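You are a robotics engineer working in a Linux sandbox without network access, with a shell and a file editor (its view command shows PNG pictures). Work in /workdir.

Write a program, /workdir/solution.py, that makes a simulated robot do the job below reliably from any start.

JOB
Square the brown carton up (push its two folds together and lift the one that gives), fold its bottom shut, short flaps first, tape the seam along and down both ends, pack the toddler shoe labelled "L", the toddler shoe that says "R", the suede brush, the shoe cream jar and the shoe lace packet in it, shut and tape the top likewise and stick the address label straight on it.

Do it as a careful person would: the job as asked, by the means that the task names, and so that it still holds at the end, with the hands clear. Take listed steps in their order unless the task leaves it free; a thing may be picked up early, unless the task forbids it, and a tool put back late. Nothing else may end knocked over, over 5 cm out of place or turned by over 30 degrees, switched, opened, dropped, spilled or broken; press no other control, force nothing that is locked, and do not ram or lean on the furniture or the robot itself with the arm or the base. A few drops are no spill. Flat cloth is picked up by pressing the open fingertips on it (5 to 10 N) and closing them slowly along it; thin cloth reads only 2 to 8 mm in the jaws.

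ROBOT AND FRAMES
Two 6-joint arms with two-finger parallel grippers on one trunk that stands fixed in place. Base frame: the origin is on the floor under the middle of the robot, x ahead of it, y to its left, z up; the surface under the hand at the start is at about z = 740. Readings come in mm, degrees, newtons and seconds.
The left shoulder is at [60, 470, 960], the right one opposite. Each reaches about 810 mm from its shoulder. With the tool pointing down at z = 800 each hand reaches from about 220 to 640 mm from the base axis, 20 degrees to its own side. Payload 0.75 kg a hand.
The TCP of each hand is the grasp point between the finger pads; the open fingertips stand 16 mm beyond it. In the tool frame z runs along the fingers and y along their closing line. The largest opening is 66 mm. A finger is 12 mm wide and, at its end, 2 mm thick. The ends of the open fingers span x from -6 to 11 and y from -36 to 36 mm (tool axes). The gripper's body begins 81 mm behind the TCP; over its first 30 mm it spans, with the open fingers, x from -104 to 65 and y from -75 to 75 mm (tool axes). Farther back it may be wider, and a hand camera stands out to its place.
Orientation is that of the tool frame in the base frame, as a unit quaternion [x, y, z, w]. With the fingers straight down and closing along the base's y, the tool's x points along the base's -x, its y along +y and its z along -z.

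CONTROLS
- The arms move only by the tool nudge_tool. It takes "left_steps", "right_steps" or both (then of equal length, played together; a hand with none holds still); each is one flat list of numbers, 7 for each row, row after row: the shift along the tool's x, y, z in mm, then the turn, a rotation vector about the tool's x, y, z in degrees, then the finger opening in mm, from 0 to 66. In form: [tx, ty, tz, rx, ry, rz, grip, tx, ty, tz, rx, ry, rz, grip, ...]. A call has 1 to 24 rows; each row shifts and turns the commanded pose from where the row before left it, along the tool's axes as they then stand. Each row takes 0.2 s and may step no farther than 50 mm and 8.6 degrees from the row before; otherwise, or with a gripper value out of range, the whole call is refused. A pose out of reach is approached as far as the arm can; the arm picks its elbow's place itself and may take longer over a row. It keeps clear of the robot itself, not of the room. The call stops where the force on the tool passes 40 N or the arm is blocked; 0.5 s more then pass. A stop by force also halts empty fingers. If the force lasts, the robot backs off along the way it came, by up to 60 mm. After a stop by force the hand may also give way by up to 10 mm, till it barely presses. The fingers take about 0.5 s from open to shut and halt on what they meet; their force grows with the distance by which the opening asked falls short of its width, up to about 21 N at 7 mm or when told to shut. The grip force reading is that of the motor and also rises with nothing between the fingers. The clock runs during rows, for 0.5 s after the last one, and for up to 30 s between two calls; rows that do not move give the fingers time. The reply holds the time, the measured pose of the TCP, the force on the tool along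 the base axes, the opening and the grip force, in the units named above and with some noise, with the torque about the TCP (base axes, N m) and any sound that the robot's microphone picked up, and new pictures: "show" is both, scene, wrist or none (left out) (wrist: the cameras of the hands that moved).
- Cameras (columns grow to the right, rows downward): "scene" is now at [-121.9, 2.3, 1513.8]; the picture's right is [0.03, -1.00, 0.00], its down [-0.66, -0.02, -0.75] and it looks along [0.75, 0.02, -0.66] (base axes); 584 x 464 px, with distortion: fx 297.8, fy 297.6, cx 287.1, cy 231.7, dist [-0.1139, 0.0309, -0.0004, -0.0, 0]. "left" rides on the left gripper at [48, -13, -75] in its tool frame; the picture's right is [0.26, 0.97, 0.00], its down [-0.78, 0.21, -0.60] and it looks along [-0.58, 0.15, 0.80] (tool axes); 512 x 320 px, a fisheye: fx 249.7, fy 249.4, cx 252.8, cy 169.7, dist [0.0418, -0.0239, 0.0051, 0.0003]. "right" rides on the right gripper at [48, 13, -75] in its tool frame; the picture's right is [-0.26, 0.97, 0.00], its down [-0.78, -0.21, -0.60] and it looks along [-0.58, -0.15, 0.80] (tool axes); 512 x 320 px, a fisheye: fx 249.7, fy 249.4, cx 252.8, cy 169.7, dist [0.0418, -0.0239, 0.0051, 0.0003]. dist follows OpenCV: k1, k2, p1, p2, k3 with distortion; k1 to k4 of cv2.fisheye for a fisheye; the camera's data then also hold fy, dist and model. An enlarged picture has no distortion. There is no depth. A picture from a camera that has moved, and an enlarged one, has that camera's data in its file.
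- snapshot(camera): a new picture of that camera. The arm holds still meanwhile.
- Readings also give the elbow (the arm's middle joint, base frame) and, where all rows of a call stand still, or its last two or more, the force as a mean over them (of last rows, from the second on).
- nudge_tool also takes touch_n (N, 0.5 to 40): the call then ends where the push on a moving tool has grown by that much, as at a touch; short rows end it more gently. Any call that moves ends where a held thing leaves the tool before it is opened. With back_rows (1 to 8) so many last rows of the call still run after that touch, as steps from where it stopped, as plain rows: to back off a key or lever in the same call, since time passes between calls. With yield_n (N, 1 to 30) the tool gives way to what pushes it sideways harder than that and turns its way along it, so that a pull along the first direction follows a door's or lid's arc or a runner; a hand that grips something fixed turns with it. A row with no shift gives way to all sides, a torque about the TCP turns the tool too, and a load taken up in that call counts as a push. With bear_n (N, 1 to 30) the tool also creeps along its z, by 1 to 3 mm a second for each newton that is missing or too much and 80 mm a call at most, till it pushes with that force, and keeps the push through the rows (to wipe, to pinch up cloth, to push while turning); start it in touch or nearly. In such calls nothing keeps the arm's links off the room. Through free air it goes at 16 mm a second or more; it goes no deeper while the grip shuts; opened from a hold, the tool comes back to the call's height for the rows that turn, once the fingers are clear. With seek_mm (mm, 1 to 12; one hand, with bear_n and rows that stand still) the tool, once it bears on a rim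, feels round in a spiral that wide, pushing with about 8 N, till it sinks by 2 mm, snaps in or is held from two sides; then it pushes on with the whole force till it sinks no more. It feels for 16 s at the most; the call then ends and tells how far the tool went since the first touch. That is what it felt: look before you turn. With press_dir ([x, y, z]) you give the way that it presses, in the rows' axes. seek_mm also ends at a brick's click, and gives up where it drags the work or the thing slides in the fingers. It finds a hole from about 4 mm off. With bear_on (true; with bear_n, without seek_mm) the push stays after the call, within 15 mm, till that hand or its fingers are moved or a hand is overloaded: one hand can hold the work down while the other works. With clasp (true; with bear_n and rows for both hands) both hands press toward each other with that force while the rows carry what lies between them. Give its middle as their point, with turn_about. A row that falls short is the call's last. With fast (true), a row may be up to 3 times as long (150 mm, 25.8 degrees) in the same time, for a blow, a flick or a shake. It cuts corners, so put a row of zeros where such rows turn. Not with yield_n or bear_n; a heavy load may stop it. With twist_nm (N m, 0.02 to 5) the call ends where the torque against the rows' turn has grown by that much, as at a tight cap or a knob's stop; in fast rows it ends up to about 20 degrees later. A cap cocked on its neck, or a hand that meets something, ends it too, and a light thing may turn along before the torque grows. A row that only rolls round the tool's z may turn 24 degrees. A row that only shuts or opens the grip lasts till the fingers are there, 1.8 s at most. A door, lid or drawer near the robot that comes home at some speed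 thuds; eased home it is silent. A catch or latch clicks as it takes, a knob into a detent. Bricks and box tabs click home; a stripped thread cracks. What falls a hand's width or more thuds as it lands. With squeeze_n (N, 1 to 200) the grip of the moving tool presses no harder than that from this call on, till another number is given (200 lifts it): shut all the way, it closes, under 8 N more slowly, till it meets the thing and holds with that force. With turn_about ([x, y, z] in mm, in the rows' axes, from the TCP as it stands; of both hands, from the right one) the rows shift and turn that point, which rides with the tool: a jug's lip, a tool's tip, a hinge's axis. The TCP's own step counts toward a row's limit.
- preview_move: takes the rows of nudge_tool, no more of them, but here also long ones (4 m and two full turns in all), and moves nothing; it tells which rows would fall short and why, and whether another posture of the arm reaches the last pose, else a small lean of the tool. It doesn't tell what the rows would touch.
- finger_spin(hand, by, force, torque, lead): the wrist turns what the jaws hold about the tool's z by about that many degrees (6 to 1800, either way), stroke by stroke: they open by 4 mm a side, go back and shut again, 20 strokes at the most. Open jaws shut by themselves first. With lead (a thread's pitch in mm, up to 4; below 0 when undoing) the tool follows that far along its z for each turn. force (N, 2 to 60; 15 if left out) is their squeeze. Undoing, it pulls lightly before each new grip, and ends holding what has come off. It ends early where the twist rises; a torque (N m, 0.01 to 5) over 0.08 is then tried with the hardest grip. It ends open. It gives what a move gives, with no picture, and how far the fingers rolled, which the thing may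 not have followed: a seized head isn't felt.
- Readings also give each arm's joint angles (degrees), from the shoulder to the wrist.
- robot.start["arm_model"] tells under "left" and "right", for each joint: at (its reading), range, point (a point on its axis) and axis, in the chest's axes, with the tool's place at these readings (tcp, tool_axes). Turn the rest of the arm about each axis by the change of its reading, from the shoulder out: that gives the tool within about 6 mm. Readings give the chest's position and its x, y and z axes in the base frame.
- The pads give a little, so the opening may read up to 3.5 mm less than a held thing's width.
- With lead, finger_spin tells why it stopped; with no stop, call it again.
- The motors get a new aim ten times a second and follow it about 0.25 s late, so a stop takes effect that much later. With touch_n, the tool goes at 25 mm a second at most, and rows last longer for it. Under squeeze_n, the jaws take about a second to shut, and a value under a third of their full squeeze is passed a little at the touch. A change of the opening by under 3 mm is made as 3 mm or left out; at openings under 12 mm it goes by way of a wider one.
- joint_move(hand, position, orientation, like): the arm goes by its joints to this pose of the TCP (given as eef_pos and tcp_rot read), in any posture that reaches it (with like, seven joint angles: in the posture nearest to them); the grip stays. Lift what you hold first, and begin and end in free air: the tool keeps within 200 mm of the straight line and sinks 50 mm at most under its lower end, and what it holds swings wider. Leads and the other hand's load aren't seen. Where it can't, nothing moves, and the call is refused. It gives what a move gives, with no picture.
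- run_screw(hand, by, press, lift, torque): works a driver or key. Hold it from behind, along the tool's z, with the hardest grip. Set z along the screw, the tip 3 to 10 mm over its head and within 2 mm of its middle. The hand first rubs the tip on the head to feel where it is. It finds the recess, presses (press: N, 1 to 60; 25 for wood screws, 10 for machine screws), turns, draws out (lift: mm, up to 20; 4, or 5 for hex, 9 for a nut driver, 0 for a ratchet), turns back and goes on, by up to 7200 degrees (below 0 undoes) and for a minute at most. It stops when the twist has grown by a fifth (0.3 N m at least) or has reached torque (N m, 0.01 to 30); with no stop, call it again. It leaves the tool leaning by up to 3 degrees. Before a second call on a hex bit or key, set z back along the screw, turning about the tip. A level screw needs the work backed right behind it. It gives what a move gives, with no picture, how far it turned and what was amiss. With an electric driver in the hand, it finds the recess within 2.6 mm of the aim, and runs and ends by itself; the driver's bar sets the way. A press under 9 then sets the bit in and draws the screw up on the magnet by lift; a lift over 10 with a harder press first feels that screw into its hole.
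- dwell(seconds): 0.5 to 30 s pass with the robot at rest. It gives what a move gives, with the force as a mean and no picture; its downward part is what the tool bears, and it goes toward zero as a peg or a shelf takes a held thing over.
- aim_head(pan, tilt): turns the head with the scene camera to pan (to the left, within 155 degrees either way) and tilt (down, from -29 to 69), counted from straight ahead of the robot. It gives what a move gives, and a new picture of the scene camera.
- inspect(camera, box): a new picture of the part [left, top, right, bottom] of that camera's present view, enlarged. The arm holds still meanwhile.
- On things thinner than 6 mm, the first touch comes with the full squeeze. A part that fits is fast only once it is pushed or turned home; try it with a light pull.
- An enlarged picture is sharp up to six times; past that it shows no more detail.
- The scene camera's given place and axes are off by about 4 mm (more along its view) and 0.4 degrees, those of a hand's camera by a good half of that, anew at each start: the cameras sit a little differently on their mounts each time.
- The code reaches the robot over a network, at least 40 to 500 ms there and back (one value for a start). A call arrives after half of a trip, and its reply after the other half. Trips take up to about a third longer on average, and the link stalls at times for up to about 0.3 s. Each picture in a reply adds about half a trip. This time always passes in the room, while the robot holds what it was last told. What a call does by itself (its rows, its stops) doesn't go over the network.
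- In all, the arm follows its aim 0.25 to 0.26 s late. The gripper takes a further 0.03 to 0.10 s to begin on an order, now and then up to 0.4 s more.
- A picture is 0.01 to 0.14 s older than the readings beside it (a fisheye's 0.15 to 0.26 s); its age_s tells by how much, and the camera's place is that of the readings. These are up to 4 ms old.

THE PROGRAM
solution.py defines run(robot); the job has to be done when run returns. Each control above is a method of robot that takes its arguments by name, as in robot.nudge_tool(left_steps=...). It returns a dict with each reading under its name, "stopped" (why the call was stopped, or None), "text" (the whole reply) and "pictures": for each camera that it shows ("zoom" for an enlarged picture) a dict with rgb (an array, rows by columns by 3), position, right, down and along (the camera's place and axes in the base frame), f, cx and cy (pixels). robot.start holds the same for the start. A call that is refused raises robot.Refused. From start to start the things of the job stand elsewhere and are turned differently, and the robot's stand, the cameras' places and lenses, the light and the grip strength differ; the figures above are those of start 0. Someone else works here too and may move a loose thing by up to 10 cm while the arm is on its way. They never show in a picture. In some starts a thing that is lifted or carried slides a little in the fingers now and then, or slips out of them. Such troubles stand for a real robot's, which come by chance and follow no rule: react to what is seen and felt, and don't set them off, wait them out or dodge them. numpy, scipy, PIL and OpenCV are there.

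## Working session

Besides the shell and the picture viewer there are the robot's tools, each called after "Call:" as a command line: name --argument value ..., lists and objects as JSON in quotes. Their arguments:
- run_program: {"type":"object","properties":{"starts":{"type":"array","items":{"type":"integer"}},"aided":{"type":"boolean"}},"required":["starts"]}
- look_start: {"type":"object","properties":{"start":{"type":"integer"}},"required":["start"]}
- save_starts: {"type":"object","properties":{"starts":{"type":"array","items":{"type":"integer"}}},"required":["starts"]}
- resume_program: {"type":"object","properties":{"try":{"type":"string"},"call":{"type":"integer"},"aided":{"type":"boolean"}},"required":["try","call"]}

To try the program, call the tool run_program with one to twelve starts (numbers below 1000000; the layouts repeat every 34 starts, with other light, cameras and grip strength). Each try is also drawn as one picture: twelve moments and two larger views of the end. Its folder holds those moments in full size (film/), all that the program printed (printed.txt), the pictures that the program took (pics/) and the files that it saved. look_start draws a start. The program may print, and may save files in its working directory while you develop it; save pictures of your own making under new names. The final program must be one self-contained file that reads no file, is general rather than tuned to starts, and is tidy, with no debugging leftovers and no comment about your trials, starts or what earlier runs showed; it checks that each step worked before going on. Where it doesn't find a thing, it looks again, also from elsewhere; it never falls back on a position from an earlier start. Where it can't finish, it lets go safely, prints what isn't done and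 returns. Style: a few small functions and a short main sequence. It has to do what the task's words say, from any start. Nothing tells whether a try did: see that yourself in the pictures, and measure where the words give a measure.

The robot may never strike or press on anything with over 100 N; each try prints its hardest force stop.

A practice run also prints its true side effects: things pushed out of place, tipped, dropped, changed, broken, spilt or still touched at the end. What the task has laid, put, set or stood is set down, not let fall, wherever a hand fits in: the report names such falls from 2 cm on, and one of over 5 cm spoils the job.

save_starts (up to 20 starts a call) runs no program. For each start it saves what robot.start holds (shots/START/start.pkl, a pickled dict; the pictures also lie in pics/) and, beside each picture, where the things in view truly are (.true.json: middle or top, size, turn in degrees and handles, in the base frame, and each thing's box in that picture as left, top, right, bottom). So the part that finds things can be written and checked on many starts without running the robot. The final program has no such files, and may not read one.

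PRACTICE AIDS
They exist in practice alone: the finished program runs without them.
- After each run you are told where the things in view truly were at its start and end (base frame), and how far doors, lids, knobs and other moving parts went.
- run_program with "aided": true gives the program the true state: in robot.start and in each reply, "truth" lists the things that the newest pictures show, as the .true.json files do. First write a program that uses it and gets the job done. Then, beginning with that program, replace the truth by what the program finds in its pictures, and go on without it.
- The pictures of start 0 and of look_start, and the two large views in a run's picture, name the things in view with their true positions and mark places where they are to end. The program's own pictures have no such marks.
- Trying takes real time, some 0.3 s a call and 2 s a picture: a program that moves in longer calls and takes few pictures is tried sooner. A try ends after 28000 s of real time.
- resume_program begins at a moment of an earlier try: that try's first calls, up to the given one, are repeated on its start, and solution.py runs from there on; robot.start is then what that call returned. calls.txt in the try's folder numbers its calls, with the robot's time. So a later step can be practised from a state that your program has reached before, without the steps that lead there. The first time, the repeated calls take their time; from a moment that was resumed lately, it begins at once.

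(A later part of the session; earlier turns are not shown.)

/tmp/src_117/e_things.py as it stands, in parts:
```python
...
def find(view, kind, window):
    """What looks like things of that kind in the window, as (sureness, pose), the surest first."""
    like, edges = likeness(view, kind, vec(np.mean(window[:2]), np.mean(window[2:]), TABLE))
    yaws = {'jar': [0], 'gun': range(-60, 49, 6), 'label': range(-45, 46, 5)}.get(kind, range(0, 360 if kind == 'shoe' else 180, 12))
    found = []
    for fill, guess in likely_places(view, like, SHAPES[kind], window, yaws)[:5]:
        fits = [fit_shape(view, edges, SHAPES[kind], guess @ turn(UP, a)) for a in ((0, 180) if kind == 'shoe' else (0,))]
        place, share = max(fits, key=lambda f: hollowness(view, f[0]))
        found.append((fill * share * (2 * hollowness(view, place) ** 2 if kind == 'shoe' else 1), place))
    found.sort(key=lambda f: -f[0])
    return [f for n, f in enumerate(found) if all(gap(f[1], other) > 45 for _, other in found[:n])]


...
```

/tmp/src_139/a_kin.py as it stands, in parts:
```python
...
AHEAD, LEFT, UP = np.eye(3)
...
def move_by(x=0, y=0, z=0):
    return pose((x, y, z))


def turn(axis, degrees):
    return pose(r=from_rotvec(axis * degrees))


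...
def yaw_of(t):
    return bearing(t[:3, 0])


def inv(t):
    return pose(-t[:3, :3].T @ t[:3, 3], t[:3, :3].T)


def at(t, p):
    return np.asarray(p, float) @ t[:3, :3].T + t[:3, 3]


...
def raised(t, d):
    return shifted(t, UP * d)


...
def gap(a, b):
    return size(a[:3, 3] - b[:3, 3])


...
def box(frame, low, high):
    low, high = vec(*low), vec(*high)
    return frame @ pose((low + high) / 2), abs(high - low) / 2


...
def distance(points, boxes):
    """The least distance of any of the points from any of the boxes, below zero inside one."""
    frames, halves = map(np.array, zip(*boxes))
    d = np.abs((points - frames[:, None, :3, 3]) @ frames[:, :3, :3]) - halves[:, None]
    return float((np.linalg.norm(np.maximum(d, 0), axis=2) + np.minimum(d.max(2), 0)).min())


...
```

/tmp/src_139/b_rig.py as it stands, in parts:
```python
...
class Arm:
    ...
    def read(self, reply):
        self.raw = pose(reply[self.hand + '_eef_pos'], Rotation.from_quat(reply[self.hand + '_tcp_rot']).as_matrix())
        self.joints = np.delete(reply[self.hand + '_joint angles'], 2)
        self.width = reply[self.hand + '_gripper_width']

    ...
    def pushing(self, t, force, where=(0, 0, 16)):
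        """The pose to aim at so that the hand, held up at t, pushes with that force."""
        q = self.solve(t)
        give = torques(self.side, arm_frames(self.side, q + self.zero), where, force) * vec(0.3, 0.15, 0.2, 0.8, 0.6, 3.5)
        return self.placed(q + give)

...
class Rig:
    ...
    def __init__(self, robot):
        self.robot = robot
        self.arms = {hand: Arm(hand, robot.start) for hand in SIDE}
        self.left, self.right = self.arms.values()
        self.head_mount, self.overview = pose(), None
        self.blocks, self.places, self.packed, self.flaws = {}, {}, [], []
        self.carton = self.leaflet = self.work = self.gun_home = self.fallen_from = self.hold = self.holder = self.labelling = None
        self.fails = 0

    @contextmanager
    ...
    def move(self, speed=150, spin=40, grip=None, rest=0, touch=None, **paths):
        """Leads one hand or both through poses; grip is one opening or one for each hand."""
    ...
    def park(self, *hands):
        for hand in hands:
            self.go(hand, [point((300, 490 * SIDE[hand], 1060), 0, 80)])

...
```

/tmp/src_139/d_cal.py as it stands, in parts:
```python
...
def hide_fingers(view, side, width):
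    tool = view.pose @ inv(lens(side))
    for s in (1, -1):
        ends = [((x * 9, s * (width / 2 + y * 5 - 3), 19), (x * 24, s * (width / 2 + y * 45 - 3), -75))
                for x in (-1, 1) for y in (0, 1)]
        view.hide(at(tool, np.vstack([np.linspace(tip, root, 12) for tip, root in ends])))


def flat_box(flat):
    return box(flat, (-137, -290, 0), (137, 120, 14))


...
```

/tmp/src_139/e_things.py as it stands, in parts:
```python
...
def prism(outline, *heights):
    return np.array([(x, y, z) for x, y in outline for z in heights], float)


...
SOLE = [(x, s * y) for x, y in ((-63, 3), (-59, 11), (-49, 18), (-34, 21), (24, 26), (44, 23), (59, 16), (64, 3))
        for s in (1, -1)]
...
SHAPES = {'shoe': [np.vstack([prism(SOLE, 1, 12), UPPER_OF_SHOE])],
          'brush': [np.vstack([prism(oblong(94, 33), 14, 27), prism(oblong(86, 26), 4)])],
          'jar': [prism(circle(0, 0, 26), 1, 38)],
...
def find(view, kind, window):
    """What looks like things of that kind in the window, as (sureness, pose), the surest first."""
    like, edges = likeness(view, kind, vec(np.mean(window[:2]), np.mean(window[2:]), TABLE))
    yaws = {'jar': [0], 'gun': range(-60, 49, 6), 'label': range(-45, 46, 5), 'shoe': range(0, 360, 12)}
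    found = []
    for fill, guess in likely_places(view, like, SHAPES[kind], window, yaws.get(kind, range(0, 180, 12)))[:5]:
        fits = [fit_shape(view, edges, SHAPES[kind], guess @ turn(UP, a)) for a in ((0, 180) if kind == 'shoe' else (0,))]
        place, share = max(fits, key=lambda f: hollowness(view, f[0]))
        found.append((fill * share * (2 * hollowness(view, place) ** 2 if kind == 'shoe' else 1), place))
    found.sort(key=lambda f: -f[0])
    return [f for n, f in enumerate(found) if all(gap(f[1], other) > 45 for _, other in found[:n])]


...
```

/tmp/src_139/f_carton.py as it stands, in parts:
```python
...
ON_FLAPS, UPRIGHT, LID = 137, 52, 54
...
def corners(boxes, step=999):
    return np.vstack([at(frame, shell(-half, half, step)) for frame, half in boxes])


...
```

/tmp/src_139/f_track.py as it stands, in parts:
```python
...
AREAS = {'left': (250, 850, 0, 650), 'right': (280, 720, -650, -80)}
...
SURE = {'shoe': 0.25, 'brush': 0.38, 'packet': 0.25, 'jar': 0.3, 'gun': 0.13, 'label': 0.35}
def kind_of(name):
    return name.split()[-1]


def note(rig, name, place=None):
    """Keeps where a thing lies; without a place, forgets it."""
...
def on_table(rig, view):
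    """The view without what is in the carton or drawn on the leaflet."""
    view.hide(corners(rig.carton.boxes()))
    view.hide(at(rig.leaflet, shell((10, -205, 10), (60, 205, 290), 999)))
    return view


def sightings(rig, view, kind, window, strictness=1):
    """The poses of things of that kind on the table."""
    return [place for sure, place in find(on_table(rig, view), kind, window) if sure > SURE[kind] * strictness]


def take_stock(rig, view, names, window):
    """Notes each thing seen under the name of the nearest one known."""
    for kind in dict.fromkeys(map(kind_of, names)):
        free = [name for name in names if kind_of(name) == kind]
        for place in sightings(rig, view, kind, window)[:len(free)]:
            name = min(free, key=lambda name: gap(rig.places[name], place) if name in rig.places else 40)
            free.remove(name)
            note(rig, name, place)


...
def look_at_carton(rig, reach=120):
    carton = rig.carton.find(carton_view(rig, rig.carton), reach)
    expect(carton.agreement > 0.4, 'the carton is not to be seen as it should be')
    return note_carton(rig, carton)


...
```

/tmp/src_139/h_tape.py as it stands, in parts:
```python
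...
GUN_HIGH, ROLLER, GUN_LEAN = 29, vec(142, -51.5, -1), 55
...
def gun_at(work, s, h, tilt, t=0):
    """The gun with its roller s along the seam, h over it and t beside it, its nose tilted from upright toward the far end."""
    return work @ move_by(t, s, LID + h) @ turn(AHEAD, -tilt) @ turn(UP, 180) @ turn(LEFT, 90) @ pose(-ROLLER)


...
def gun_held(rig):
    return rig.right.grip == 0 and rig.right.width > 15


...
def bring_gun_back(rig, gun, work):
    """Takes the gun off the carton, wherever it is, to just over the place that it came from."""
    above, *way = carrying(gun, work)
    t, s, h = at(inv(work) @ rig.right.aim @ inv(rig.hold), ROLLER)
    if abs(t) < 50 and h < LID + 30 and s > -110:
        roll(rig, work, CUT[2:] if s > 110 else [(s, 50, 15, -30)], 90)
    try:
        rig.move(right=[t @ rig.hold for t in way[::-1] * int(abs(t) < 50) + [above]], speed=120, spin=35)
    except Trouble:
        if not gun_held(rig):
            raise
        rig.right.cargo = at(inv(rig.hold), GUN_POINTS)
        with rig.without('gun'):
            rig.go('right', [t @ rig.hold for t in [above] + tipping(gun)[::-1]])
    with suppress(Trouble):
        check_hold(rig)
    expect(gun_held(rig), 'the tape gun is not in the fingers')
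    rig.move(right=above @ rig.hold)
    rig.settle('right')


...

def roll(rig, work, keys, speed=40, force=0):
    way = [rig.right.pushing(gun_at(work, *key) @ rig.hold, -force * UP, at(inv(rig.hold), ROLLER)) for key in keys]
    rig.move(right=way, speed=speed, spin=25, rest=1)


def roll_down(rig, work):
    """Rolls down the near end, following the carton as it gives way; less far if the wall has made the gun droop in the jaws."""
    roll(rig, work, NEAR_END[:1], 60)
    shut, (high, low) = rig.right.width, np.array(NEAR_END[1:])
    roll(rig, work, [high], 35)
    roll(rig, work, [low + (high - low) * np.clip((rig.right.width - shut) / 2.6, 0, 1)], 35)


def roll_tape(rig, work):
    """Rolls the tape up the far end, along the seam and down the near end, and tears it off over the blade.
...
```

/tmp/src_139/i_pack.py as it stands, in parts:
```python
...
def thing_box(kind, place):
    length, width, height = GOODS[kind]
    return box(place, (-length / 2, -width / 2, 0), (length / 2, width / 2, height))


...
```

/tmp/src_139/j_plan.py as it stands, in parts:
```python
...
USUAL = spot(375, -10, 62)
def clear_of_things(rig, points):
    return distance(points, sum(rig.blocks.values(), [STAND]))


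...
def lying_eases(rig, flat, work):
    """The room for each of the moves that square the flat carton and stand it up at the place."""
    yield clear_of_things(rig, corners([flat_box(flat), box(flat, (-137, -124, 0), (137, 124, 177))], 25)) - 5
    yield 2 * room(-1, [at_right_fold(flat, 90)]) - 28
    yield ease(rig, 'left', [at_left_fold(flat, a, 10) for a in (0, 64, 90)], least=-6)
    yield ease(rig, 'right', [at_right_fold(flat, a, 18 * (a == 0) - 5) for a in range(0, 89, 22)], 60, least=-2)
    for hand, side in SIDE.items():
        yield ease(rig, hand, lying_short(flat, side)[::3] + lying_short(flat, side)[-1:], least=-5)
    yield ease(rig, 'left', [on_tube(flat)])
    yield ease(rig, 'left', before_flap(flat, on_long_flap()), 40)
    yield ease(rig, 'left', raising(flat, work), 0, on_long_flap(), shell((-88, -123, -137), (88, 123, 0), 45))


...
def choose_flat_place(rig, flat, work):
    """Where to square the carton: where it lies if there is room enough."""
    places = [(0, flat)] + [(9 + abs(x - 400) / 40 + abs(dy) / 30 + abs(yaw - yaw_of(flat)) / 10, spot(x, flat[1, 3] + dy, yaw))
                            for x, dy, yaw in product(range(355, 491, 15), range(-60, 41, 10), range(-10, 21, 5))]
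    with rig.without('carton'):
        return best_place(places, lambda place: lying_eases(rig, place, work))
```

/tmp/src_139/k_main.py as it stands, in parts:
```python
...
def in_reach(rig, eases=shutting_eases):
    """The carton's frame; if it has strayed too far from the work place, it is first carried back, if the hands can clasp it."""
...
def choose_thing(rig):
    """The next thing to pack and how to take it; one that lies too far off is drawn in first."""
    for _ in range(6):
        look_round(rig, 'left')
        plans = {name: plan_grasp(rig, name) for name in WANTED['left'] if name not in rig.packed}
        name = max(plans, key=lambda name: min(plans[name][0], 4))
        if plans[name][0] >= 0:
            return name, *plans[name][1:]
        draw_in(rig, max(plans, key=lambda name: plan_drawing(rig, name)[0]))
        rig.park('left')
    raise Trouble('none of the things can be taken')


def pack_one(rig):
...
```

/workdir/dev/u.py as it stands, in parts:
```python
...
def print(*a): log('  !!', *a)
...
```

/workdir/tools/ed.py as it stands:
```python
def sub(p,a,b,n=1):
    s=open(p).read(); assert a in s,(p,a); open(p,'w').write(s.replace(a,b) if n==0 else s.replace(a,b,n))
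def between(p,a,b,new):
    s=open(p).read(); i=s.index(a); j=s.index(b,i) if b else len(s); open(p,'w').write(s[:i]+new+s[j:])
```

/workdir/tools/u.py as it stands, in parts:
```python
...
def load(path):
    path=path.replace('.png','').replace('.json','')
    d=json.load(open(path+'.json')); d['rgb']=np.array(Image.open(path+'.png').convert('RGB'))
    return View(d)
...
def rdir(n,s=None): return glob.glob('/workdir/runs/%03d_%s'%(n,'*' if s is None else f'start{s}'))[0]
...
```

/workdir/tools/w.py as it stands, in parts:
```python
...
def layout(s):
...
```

View /workdir/v/a.png

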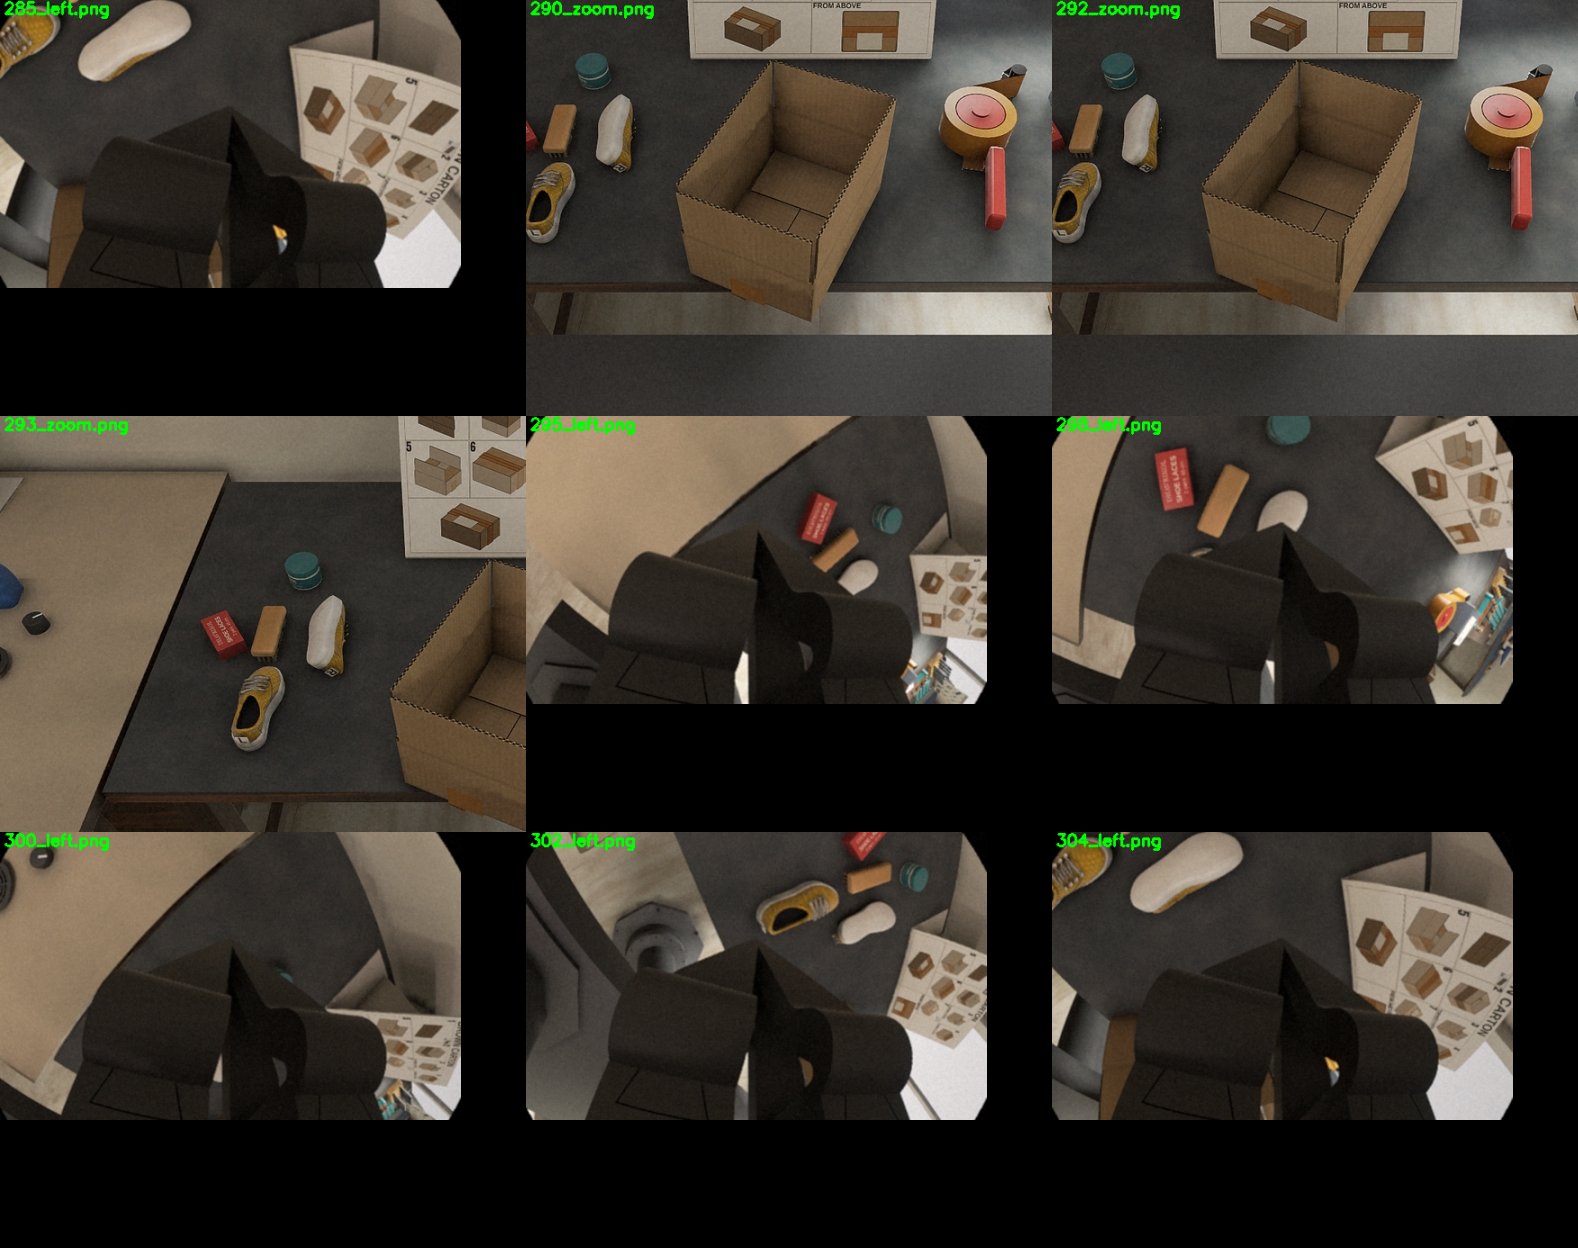

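```bash
cd /workdir/src && cat > /tmp/e1.py <<'E'
exec(open('/workdir/tools/ed.py').read())
sub('e_things.py',"""          'brush': [np""","""          'upset shoe': [prism(SOLE, 14, 38)],
          'brush': [np""")
sub('e_things.py',"""'label': range(-45, 46, 5), 'shoe': range(0, 360, 12)}
""","""'label': range(-45, 46, 5), kind_of(kind): None}
""") if 0 else None
sub('e_things.py',"""yaws.get(kind, range(0, 180, 12)))[:5]""","""yaws.get(kind, range(0, 360 if 'shoe' in kind else 180, 12)))[:5]""")
sub('e_things.py',"""'label': range(-45, 46, 5), 'shoe': range(0, 360, 12)}""","""'label': range(-45, 46, 5)}""")
E
python3 /tmp/e1.py; cd ..; cat > /tmp/v2.py <<'E'
exec(open('/workdir/tools/u.py').read())
d=rdir(139,6801)
for n,w in (('293_zoom',AREAS['left']),('302_left',AREAS['left']),('304_left',(430,670,130,370)),('298_left',(430,670,130,370))):
    for k in ('shoe','upset shoe','brush'):
        v=load(d+'/pics/'+n); v.pose=v.given
        if 'left' in n: hide_fingers(v,1,0)
        print(n,k,[(round(s,2),*np.round(p[:2,3]),round(yaw_of(p))) for s,p in find(v,k,w)[:4]])
E
python3 /tmp/v2.py | sed 's/np.float64//g'
```

```text
293_zoom shoe [((0.54), (421.0), (329.0), -3), ((0.09), (583.0), (353.0), -176), ((0.07), (511.0), (332.0), 4), ((0.0), (280.0), (555.0), 84)]
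293_zoom upset shoe [((0.41), (547.0), (252.0), -179), ((0.36), (411.0), (323.0), -3), ((0.14), (480.0), (324.0), 7), ((0.13), (572.0), (346.0), -176)]
293_zoom brush [((0.58), (558.0), (341.0), 1), ((0.23), (537.0), (246.0), 8), ((0.21), (747.0), (110.0), 91), ((0.19), (431.0), (329.0), 170)]
302_left shoe [((0.36), (412.0), (341.0), -5), ((0.06), (559.0), (347.0), 171), ((0.03), (499.0), (355.0), 12), ((0.01), (464.0), (307.0), -66)]
302_left upset shoe [((0.35), (529.0), (272.0), 0), ((0.19), (399.0), (349.0), -3), ((0.14), (559.0), (348.0), 175), ((0.09), (467.0), (354.0), 8)]
302_left brush [((0.57), (547.0), (352.0), -1), ((0.23), (532.0), (269.0), 13), ((0.22), (402.0), (345.0), 10), ((0.16), (501.0), (349.0), 6)]
304_left shoe [((0.08), (594.0), (268.0), -164), ((0.07), (508.0), (258.0), 8), ((0.0), (449.0), (340.0), 173)]
304_left upset shoe [((0.61), (549.0), (264.0), -179), ((0.38), (419.0), (343.0), -7), ((0.08), (487.0), (295.0), 119), ((0.07), (487.0), (248.0), 25)]
304_left brush [((0.25), (433.0), (334.0), -5), ((0.16), (527.0), (255.0), 0), ((0.02), (476.0), (269.0), 155)]
298_left shoe [((0.09), (587.0), (304.0), -88), ((0.07), (506.0), (344.0), 5), ((0.03), (550.0), (269.0), -11), ((0.0), (566.0), (354.0), -173)]
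298_left upset shoe [((0.17), (570.0), (359.0), 7), ((0.17), (546.0), (270.0), -2), ((0.12), (584.0), (309.0), 98), ((0.09), (509.0), (342.0), 7)]
298_left brush [((0.76), (554.0), (352.0), 0), ((0.12), (506.0), (350.0), 5), ((0.09), (606.0), (353.0), -2), ((0.06), (594.0), (258.0), 119)]
```

```bash
cd /workdir/src && cat > /tmp/e2.py <<'E'
exec(open('/workdir/tools/ed.py').read())
between('f_track.py','def sightings','def take_stock','''def sightings(rig, view, kind, window, strictness=1):
    """The poses of things of that kind on the table; once packing has gone amiss, they may lie any way up."""
    looks = [kind] + ['upset shoe'] * (rig.upset and kind == 'shoe')
    least = SURE[kind] * min(strictness, 0.7 if rig.upset and rig.fails > 1 else 1)
    found = [place for look in looks for sure, place in find(on_table(rig, view), look, window) if sure > least]
    return [place for n, place in enumerate(found) if all(gap(place, other) > 45 for other in found[:n])]


''')
sub('b_rig.py',"        self.fails = 0\n","        self.fails, self.upset, self.pace = 0, False, 1\n")
sub('k_main.py',"""        return
    rig.park('left')
    look_at_carton(rig)
    work = in_reach(rig, packing_eases)""","""        return
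    rig.upset |= rig.fails > 0
    rig.park('left')
    look_at_carton(rig)
    work = in_reach(rig, packing_eases)""")
between('h_tape.py','def roll(rig','def roll_down','''def roll(rig, work, keys, speed=40, force=0):
    """Leads the gun through the keys. After a stop it goes on more slowly, so that less of the joints' friction reads as force."""
    way = [rig.right.pushing(gun_at(work, *key) @ rig.hold, -force * UP, at(inv(rig.hold), ROLLER)) for key in keys]
    try:
        rig.move(right=way, speed=speed * rig.pace, spin=25 * rig.pace, rest=1)
    except Trouble:
        if not gun_held(rig) or rig.pace < 0.3:
            raise
        rig.pace *= 0.4
        rig.move(left=rig.left.aim, speed=25, rest=1)
        roll(rig, work, keys[np.argmin([gap(t, rig.right.tcp) for t in way]):], speed, force)


''')
sub('h_tape.py',"+ [above]], speed=120, spin=35)","+ [above]], speed=120 * rig.pace, spin=35 * rig.pace)")
E
python3 /tmp/e2.py; cd ..; grep -n "def flat_box" -A4 src/*.py; cat > /tmp/v3.py <<'E'
exec(open('/workdir/tools/dry2.py').read().split("if __name__")[0])
exec(open('/workdir/tools/w.py').read().split("def fake_rig")[0].split('\n',1)[1])
for st in range(34):
    F,Gn,A,I=layout(st)
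    B={k:thing_box(k.rstrip('2'),p) for k,p in I.items()}
    r=[min((distance(corners([flat_box(F@move_by(y=y))],25),[b]),k) for k,b in B.items()) for y in (0,15)]
    print(st,[(round(a),k) for a,k in r])
E
python3 /tmp/v3.py; cat dev/hook.py | head -70; cat dev/until.py dev/n6.py
```

```text
src/d_cal.py:18:def flat_box(flat):
src/d_cal.py-19-    return box(flat, (-137, -290, 0), (137, 120, 14))
src/d_cal.py-20-
src/d_cal.py-21-
src/d_cal.py-22-def flat_edges():
0 [(43, 'packet'), (28, 'packet')]
1 [(41, 'shoe2'), (26, 'shoe2')]
2 [(17, 'shoe2'), (6, 'shoe2')]
3 [(15, 'brush'), (1, 'brush')]
4 [(29, 'jar'), (29, 'jar')]
5 [(11, 'brush'), (2, 'shoe2')]
6 [(-4, 'brush'), (-4, 'brush')]
7 [(9, 'brush'), (-5, 'brush')]
8 [(47, 'shoe2'), (32, 'shoe2')]
9 [(36, 'brush'), (23, 'brush')]
10 [(10, 'brush'), (9, 'brush')]
11 [(29, 'brush'), (14, 'brush')]
12 [(8, 'brush'), (-4, 'brush')]
13 [(47, 'shoe2'), (32, 'shoe2')]
14 [(10, 'shoe2'), (-4, 'shoe2')]
15 [(50, 'packet'), (52, 'packet')]
16 [(18, 'brush'), (3, 'brush')]
17 [(31, 'packet'), (18, 'packet')]
18 [(39, 'brush'), (26, 'brush')]
19 [(37, 'shoe2'), (22, 'shoe2')]
20 [(23, 'brush'), (10, 'brush')]
21 [(41, 'shoe2'), (26, 'shoe2')]
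22 [(19, 'brush'), (6, 'brush')]
23 [(47, 'shoe2'), (32, 'shoe2')]
24 [(43, 'shoe2'), (28, 'shoe2')]
25 [(56, 'shoe2'), (41, 'shoe2')]
26 [(34, 'shoe2'), (19, 'shoe2')]
27 [(34, 'shoe2'), (19, 'shoe2')]
28 [(14, 'shoe2'), (-1, 'shoe2')]
29 [(0, 'shoe2'), (0, 'shoe2')]
30 [(20, 'shoe2'), (6, 'shoe2')]
31 [(-4, 'shoe2'), (-1, 'shoe2')]
32 [(9, 'shoe2'), (1, 'shoe2')]
33 [(18, 'jar'), (18, 'jar')]


# ================================================================ DEV HOOK
import pickle, time, traceback, sys
np.set_printoptions(precision=1, suppress=True, linewidth=220)
T0 = time.time()
SHOW = False


def log(*a):
    with open('log.txt', 'a') as f:
        f.write(' '.join(map(str, a)) + '\n')


class Spy:
    def __init__(s, robot, calls):
        s.robot, s.start, s.Refused, s.calls, s.trace, s.last, s.seen = robot, robot.start, robot.Refused, calls, [], robot.start, robot.start.get('truth', [])

    def __getattr__(s, name):
        def f(**kw):
            if SHOW and name == 'nudge_tool' and 'show' not in kw: kw['show'] = 'scene'
            try:
                r = getattr(s.robot, name)(**kw)
            except s.Refused as e:
                log('   REFUSED', name, e); raise
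            s.calls += 1; s.reply = r; G.heard = getattr(G, 'heard', '') + str(r.get('heard') or '')
            if 'left_eef_pos' in r: s.last = r
            if r.get('truth'): s.seen = r['truth']
            fr = [x.name for x in traceback.extract_stack()[:-1] if x.name not in ('call', '<module>', 'run', 'dev_run', '<lambda>')][-4:]
            s.trace.append(dict(n=s.calls, name=name, at=fr, kw=kw if name == 'inspect' or name == 'snapshot' else None, aim={h: a.aim for h, a in G.arms.items()}, q={h: a.q for h, a in G.arms.items()},
                                r={k: v for k, v in r.items() if k not in ('pictures',)}, pics={c: {k: v for k, v in p.items() if k != 'rgb'} for c, p in (r.get('pictures') or {}).items()}))
            if r.get('stopped'): log(f'   #{s.calls} STOP', fr, r['stopped'][:150])
            return r
        return f


def truth(word, exact=False):
    return [t for t in G.robot.seen if (word == t['name'] if exact else word in t['name'])]


def say(hand, tag=''):
    a = G.arms[hand]; t = a.tcp
    log(f'  #{G.robot.calls} {tag} {hand[0]}', np.round(t[:3, 3]).astype(int), 'off', t[:3, 3] - a.aim[:3, 3], 'dq', a.joints - a.q, 'w', a.width, 'q', np.round(a.joints).astype(int))


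def flaps_log(tag=''):
    def one(t):
        n = t['name'][13:].replace(' flap', '').replace('back', 'K').replace('front', 'F').replace('left', 'L').replace('right', 'R').replace(' bottom', 'b').replace(' top', 't').replace(' wall', 'w')
        return f"{n}={t['now']:.0f}" if 'now' in t else f"{n}{[int(x) for x in t.get('centre', t.get('top'))]} y{t['yaw']:.0f} t{t.get('tilt')}"
    log('     T', tag, ' '.join(sorted(one(t) for t in truth('carton') if not (abs(t.get('now', 9)) < 1 and 'top' in t['name']))))


STATES = {}


def mark(name):
    G.call('dwell', seconds=0.5) if 'left_eef_pos' not in getattr(G.robot, 'reply', G.robot.start) else 0
    def plain(o):
        if type(o).__name__ in CLASSES: return ('__obj__', type(o).__name__, plain(o.__dict__))
        if isinstance(o, dict): return {k: plain(v) for k, v in o.items() if k not in ('robot', 'left', 'right') or isinstance(v, Arm) and 'blocks' not in o}
        if isinstance(o, list): return [plain(v) for v in o]
        if isinstance(o, np.ndarray) and o.size > 20000: return ('__zeros__', o.shape)
        return o
    STATES[name] = (G.robot.calls, pickle.dumps(plain(G.__dict__)))
    pickle.dump(STATES, open('states.pkl', 'wb'))
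    log('==', name, 'call', G.robot.calls, 't', G.robot.last['time_s'], 'real %d cpu %d' % (time.time() - T0, time.process_time()))


CLASSES = ('Arm', 'View', 'Carton', 'Flat')

UNTIL = 'home'
UNTIL = 'tape1'
def roll_down(rig, work, f=roll_down):
    global SHOW
    SHOW = True
    try: f(rig, work)
    finally: SHOW = False
def tape_on(rig, f=tape_on): f(rig); return True
```

```bash
cd /workdir && sed -n 70,140p dev/hook.py; sed -n 1,40p tools/w.py; grep -n "def slide_flat" -A22 src/g_fold.py;  grep -n "def lift_fold" -A30 src/g_fold.py
```

```text
def revive(o):
    if isinstance(o, tuple) and o and isinstance(o[0], str) and o[0] == '__obj__':
        x = object.__new__(globals()[o[1]]); x.__dict__.update(revive(o[2])); return x
    if isinstance(o, tuple) and o and isinstance(o[0], str) and o[0] == '__zeros__': return np.zeros(o[1], np.uint8)
    return {k: revive(v) for k, v in o.items()} if isinstance(o, dict) else o


real_run = globals().get('run')


def run(robot):
    global G
    G = Rig(Spy(robot, STATE[0] if STATE else 0))
    if STATE:
        G.__dict__.update(revive(pickle.loads(STATE[1]))); G.left, G.right = G.arms.values()
    try:
        dev_main(G)
    except Exception as e:
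        log('FAIL', repr(e), [(f.name, f.lineno) for f in traceback.extract_tb(e.__traceback__)][1:])
    finally:
        try: mark('end')
        finally: pickle.dump(G.robot.trace, open('trace.pkl', 'wb'))
exec(open('/workdir/tools/u.py').read())
NAMES={'shoe':'toddler shoe','shoe2':'toddler shoe2','brush':'suede brush','jar':'shoe cream jar','packet':'shoe lace packet'}
def layout(s):
    T=things(s)
    for d in glob.glob(f'/workdir/runs/*_start{s}/truth.pkl'):
        for t in pickle.load(open(d,'rb'))+[t for e in trace(os.path.dirname(d))[:60] for t in e['r'].get('truth',[])]: T.setdefault(t['name'],t)
    P=lambda n,a=0: spot(*T[n]['centre'][:2],T[n]['yaw']+a)
    if 'brown carton' in T: F=P('brown carton',90)
    elif 'brown carton left wall' in T: F=spot(T['brown carton left wall']['centre'][0],T['brown carton left wall']['centre'][1]-35,0)
    else: F=spot(*T['brown carton back wall']['centre'][:2],0)@move_by(y=170)
    G=P('red tape gun') if 'red tape gun' in T else spot(F[0,3]+14,F[1,3]-398,5)
    A=P('address label',90) if 'address label' in T else F@move_by(70,-550)
    return F,G,A,{k:P(n) for k,n in NAMES.items() if n in T}
def fake_rig(s):
    F,G,A,I=layout(s); rig=object.__new__(Rig)
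    rig.blocks={k:[thing_box(k.strip('2'),p)] for k,p in I.items()}
    rig.blocks['gun']=gun_boxes(raised(G,29))
    rig.blocks['feeder']=[box(A,(-57,-45,0),(90,45,78))]
    rig.blocks['placard']=[box(spot(min(790,max(620,F[0,3]+300)),F[1,3]-85,0),(10,-215,0),(140,215,300))]
    return rig,F,G,A,I
if __name__=='__main__':
  for s in map(int,sys.argv[1:] or range(34)):
    rig,F,G,A,I=fake_rig(s); t0=time.time()
    W=choose_work_place(rig); t1=time.time(); F2=choose_flat_place(rig,F,W); f=lambda t:'(%d %d %d)'%(t[0,3],t[1,3],round(yaw_of(t)))
    print(s,f(F),'->',f(F2) if F2 is not F else '=',*[int(e) for e in lying_eases(rig,F2,W)],'| W',f(W),*[int(e) for e in standing_eases(rig,W)],'| %.0f %.0f s'%(t1-t0,time.time()-t1))
17:def slide_flat(rig, flat, goal):
18-    """Draws the flat carton over the table under two fingertips."""
19-    way = densely([flat, goal], 2 + int(gap(flat, goal) / 30))
20-    for hand, side in SIDE.items():
21-        rig.go(hand, [on_flat(flat, side, 70)] + [on_flat(f, side, 0) for f in way], grip=0)
22-    unmoved(rig)
23-    rig.move(**both(lambda s: on_flat(flat, s, 15)))
24-    rig.settle(*SIDE)
25-    pressed = {hand: [arm.pushing(on_flat(f, arm.side, 0), -5 * UP) for f in way] for hand, arm in rig.arms.items()}
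26-    rig.move(speed=45, rest=1, **pressed)
27-    rig.move(**both(lambda s: on_flat(goal, s, 90)))
28-
29-
30-def at_left_fold(flat, a, out=0):
31-    """The left fingertips against the fold, and then up the wall and leaning back as it is raised by a."""
32-    share = np.interp(a, (44, 84), (0, 1))
33-    return flat @ point((-10, 121 + out - 30 * share * cos(a) + 2 * share, 30 * share), -90, 66 - 18 * share, -90)
34-
35-
36-def at_right_fold(flat, a, out=0):
37-    """The open right hand with its lower fingertip on the fold, the wall raised by a."""
38-    tip = (-10, -118 - 170 * cos(a) - 5.5 * sin(a) - out, max(168 * sin(a) - 4, FOLD_HIGH))
39-    return flat @ point(tip, 90 - 40 * sin(a), 74 - 19 * sin(a), 90 - 40 * sin(a)) @ move_by(y=30)
71:def lift_fold(rig, flat, higher):
72-    """Pushes the two folds together and lifts the right one; the right hand ends on the corner, pressing the tube down.
73-
74-    The fold only gives if the fingertip meets it between its two layers, so both hands first feel for the table."""
75-    left, right, inward, flat = rig.left, rig.right, flat[:3, 1], flat @ move_by(y=9)
76-    angles = [0, 4, 8, 12, 16] + list(range(24, 89, 8)) + [90]
77-    landing = lambda h: {'left': raised(at_left_fold(flat, 0), h), 'right': raised(at_right_fold(flat, 0, 28), h - FOLD_HIGH)}
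78-    rig.go('left', [landing(80)['left']] + [at_left_fold(flat, a) for a in angles], grip=0)
79-    rig.go('right', [landing(90)['right']] + [at_right_fold(flat, a) for a in angles], grip=60)
80-    unmoved(rig)
81-    rig.move(**landing(15))
82-    rig.settle(*SIDE)
83-    rig.move(speed=35, rest=1, **landing(-3))
84-    low, high = (np.clip((arm.tcp - arm.aim)[2, 3] - 3.2, -2.5, 2.5) for arm in (left, right))
85-    rig.move(speed=25, left=landing(low)['left'])
86-    high = meet_fold(rig, flat, high + higher)
87-    squeeze = inward * np.interp(angles, (10, 24, 48), (20, 7, 1.5))[:, None]
88-    stop = [left.pushing(raised(at_left_fold(flat, a), low), -f) for a, f in zip(angles, squeeze)]
89-    arc = [right.pushing(raised(at_right_fold(flat, a), high * cos(a)), f) for a, f in zip(angles, squeeze)]
90-    rig.move(left=stop[:7], right=arc[:7], speed=30)
91-    if not opened(rig, flat, angles[6]):
92-        rig.move(left=[stop[5], at_left_fold(flat, 0, 3)], right=[arc[5], at_right_fold(flat, 8), at_right_fold(flat, 0, 15)],
93-                 speed=50)
94-        raise Trouble('the folds do not give')
95-    rig.move(left=stop[7:], right=arc[7:], speed=70)
96-    corner = raised(at_right_fold(flat, 90), -8)
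97-    rig.move(right=[corner, right.pushing(corner, -12 * UP, (0, 30, 16))], speed=30, rest=1)
98-    rig.move(left=[at_left_fold(flat, 90, 20), raised(at_left_fold(flat, 90, 70), 120)])
99-
100-
101-def take_over(rig, flat):
```

```bash
cd /workdir && cat > /tmp/v4.py <<'E'
exec(open('/workdir/tools/w.py').read().split("def fake_rig")[0])
LEAF=pickle.load(open("/workdir/v/leaflets.pkl","rb"))
old=lying_eases
def new(rig, flat, work):
    yield clear_of_things(rig, corners([flat_box(flat @ move_by(y=12))], 25)) + int(os.environ.get('M',0))
    yield from old(rig,flat,work)
f=lambda t:'(%d %d %d)'%(t[0,3],t[1,3],round(yaw_of(t)))
for st in map(int,sys.argv[1:]):
    F,Gn,A,I=layout(st); rig=object.__new__(Rig); rig.blocks={}; rig.places={}; rig.packed=[]
    for k,p in I.items(): note(rig,{'shoe2':'other shoe'}.get(k,k),p)
    note(rig,'gun',Gn); note(rig,'label',A); rig.blocks['leaflet']=[box(LEAF[st] @ turn(LEFT, 26), (0, -225, -60), (150, 225, 320))]
    W=raised(USUAL,ON_FLAPS); out=[]
    for lying_eases in (old,new):
        g=choose_flat_place(rig,F,W); out+=['=' if g is F else f(g),[int(min(e,30)) for e in new(rig,g,W)][:5]]
    print(st,f(F),*out,flush=True)
E
(python3 /tmp/v4.py 2 3 5 6 7 10 12 > /tmp/o1 & python3 /tmp/v4.py 14 16 20 22 28 29 30 31 32 > /tmp/o2; wait); cat /tmp/o1 /tmp/o2
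```

```text
2 (345 90 14) (400 80 10) [4, 0, 26, 7, 10] (400 80 10) [4, 0, 26, 7, 10]
3 (425 62 5) = [3, 6, 24, 13, 8] = [3, 6, 24, 13, 8]
5 (441 200 0) (430 190 0) [15, 18, 13, 21, 16] (430 190 0) [15, 18, 13, 21, 16]
6 (395 34 -15) (385 14 0) [12, 5, 12, 14, 18] (385 14 0) [12, 5, 12, 14, 18]
7 (441 200 0) = [-2, 0, -1, 14, 13] = [-2, 0, -1, 14, 13]
10 (441 0 0) = [10, 5, 17, 6, 15] = [10, 5, 17, 6, 15]
12 (441 100 0) (430 80 0) [16, 18, 26, 28, 12] (430 80 0) [16, 18, 26, 28, 12]
14 (441 100 0) (430 80 0) [16, 19, 26, 28, 12] (430 80 0) [16, 19, 26, 28, 12]
16 (389 16 -2) = [5, 8, 12, 0, 17] = [5, 8, 12, 0, 17]
20 (476 123 4) = [12, 14, 30, 0, 8] = [12, 14, 30, 0, 8]
22 (406 71 1) = [7, 9, 22, 11, 12] = [7, 9, 22, 11, 12]
28 (471 221 -8) (415 191 0) [27, 11, 19, 16, 24] (415 191 0) [27, 11, 19, 16, 24]
29 (425 200 5) = [0, -4, 4, 13, -5] = [0, -4, 4, 13, -5]
30 (441 100 0) = [8, 11, 30, 14, 15] = [8, 11, 30, 14, 15]
31 (349 162 15) (430 102 -5) [10, 13, 30, 13, 13] (430 102 -5) [10, 13, 30, 13, 13]
32 (412 116 24) (445 106 20) [23, 13, 30, 8, 12] (445 106 20) [23, 13, 30, 8, 12]
```

```bash
cd /workdir && sed -i 's/\[:5\]\]/]/' /tmp/v4.py && (M=-10 python3 /tmp/v4.py 7 3 16 > /tmp/o1 & M=-10 python3 /tmp/v4.py 29 22 10 30 > /tmp/o2; wait); cat /tmp/o1 /tmp/o2; ls -d runs/*_start* | awk -F'start' '{ if ($2%34==7 || $2%34==29) print }' | tail -14
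```

```text
7 (441 200 0) = [-12, 0, -1, 14, 13, -1, 14, 30, 12, 6] (400 170 0) [15, 8, 30, 10, 25, 6, 16, 30, 12, 7]
3 (425 62 5) = [-6, 6, 24, 13, 8, 8, 27, 30, 12, 11] (445 42 -5) [20, 14, 22, 13, 12, 12, 27, 30, 12, 18]
16 (389 16 -2) = [-4, 8, 12, 0, 17, 4, 3, 30, 12, 7] (415 -4 -5) [15, 12, 12, 7, 9, 6, 15, 30, 12, 8]
29 (425 200 5) = [-10, -4, 4, 13, -5, 21, 15, 30, 12, -2] = [-10, -4, 4, 13, -5, 21, 15, 30, 12, -2]
22 (406 71 1) = [-2, 9, 22, 11, 12, 1, 25, 30, 12, 7] = [-2, 9, 22, 11, 12, 1, 25, 30, 12, 7]
10 (441 0 0) = [0, 5, 17, 6, 15, -1, 30, 30, 12, 10] = [0, 5, 17, 6, 15, -1, 30, 30, 12, 10]
30 (441 100 0) = [-1, 11, 30, 14, 15, -2, 24, 30, 12, 27] = [-1, 11, 30, 14, 15, -2, 24, 30, 12, 27]
runs/094_start63
runs/095_start63
runs/096_start63
runs/097_start63
runs/098_start63
runs/099_start97
runs/100_start131
runs/113_start1027
runs/118_start2069
runs/139_start6807
runs/140_start6807
runs/141_start6807
runs/142_start6807
runs/143_start6807
```

```bash
cd /workdir/src && cat > /tmp/e3.py <<'E'
exec(open('/workdir/tools/ed.py').read())
sub('j_plan.py',"""    yield clear_of_things(rig, corners([flat_box(flat), box(flat, (-137, -124, 0), (137, 124, 177))], 25)) - 5
""","""    squeezed, tube = flat_box(flat @ move_by(y=12)), box(flat, (-137, -124, 0), (137, 124, 177))
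    yield clear_of_things(rig, corners([flat_box(flat), squeezed, tube], 25)) - 5
""")
E
python3 /tmp/e3.py; cd ..; cat dev/u.py; python3 tools/mk.py u.py,until.py
```

```text
# ---- the real job, with marks and errors against the truth
NAMES = {'shoe': 'toddler shoe', 'brush': 'suede brush', 'jar': 'shoe cream jar', 'packet': 'shoe lace packet', 'gun': 'red tape gun', 'label': 'address label'}
def fp(t): return '(%d %d %d)' % (t[0, 3], t[1, 3], round(yaw_of(t)))
def rig_state(g): return (g.head_mount, {h: (a.zero, a.shift, a.mount, a.joints, a.width) for h, a in g.arms.items()})
def caller(n=1): return [f.name for f in traceback.extract_stack()[:-1] if not f.name.startswith(('dev_', '<', 'run')) and f.name != 'attempt'][-n - 2:]
def dev_tagger(f):
    def dev_f(self, *a):
        v = f(self, *a); e = self.robot.trace[-1]
        e.update(tag=caller(0)[-1], rig=rig_state(self), carton=self.carton and (type(self.carton).__name__, dict(self.carton.__dict__)), places=dict(self.places), step=STEP[0], tcp={h: a.tcp for h, a in self.arms.items()})
        return v
    return dev_f
Rig.zoom, Rig.snap = dev_tagger(Rig.zoom), dev_tagger(Rig.snap)
STEP = ['']
def fresh(): return G.robot.reply.get('truth') or []
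def dev_find(f):
    def dev_g(self, view, reach):
        was = self.place; self = f(self, view, reach); T = {t['name'][13:]: t for t in fresh() if t['name'].startswith('brown carton')}; err = ''
        if '' in T:
            t = T['']; P = spot(*t['centre'][:2], yaw_of(self.place) + wrap(t['yaw'] + 90 - yaw_of(self.place), 180))
            P = P @ move_by(86.7) if type(self) is Carton and self.attitude[2, 2] > .5 else P
            d = inv(P @ move_by(y=85 * sin(getattr(self, 'shear', 0)))) @ self.place; err = np.r_[d[:2, 3], yaw_of(d)]
        odd = self.agreement < (.6 if type(self) is Carton else .5) or len(err) and max(abs(err) / (6, 6, 2)) > 1 or gap(was, self.place) > 12
        log('  !f' if odd else '   f', caller(0)[-2:], 'a %.2f' % self.agreement, fp(self.place), 'moved %d' % gap(was, self.place), 'err', err, *((self.upper.astype(int), 'sh %.1f' % self.shear) if type(self) is Carton else ()))
        return self
    return dev_g
Carton.find, Flat.find = dev_find(Carton.find), dev_find(Flat.find)
def dev_note(f):
    def dev_g(rig, name, place=None):
        was = rig.places.get(name); f(rig, name, place); k = kind_of(name)
        ts = [spot(*t['centre'][:2], t['yaw'] + 90 * (k == 'label')) for t in fresh() if t['name'] == NAMES[k]]
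        if place is not None:
            d = inv(min(ts, key=lambda t: gap(t, place))) @ place if ts else None
            err = '' if d is None else np.r_[d[:2, 3], wrap(yaw_of(d), 180) * (k != 'jar')]
            odd = len(err) and max(abs(err) / (7, 7, 6)) > 1 or was is not None and gap(was, place) > 15
            log('  !n' if odd else '   n', caller(0)[-1:], name, fp(place), 'moved %d' % gap(was, place) if was is not None else 'new', 'err', err)
    return dev_g
note = dev_note(note)
def dev_logged(f):
    def dev_g(rig, *a):
        log('   >', f.__name__, *[fp(x) if isinstance(x, np.ndarray) else x for x in a if not isinstance(x, list)]); return f(rig, *a)
    return dev_g
draw_in, slide_flat, shift_gun, pick, carry = map(dev_logged, (draw_in, slide_flat, shift_gun, pick, carry))
def dev_roll(rig, work, keys, *a, f=roll, **k):
    rig.heard = ''; f(rig, work, keys, *a, **k); HEARD.append(rig.heard.replace('rip', 'r').replace('snap', 'S').replace(', ', '') + ('(%.0f)' % rig.right.width) * (rig.right.width > 22.9))
def dev_hold(rig, f=check_hold):
    gun = f(rig); d = on_gun() @ inv(rig.hold); HEARD.append('[%d %d %d %d]' % (*(at(d, (-45, -15, 0)) + (45, 15, 0))[::2], *rotvec(d[:3, :3])[1:])); return gun
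def dev_let(rig, *a, f=let_gun_go): f(rig, *a); log('   ~', ' | '.join(HEARD)); HEARD.clear()
def dev_tape(*a, f=tape_contrasts): t = f(*a); log('   ~ tints', *np.nan_to_num(100 * t, nan=-1).round().astype(int)); return t
HEARD = []
roll, check_hold, let_gun_go, tape_contrasts = dev_roll, dev_hold, dev_let, dev_tape
def print(*a): log('  !!', *a)
MARKS = 'survey room square near far stand shorts1 long1 shut1 tape1 flip pack1 pack2 pack3 pack4 pack5 shorts2 long2 shut2 tape2 fetch stick label home'.split()
def dev_main(g):
    for n in range(MARKS.index(FROM) + 1 if FROM else 0, MARKS.index(UNTIL) + 1):
        STEP[0] = MARKS[n]
        if not attempt(g, *(JOB + [('gun home', gun_back_home)])[n]): log('GAVE UP', MARKS[n]); break
        if MARKS[n] in ('square', 'far', 'stand', 'tape1', 'flip', 'tape2'): flaps_log(MARKS[n])
        if MARKS[n] == 'pack5': log('   in box', [(t['name'][-5:], *at(inv(g.carton.frame), t['centre']).round().astype(int).tolist(), t['tilt']) for t in g.call('aim_head', pan=0, tilt=52).get('truth', []) if t['name'] in list(NAMES.values())[:4]])
        mark(MARKS[n])
    if UNTIL == 'home' or MARKS[n] != UNTIL: g.holder = None; withdraw(g)
```

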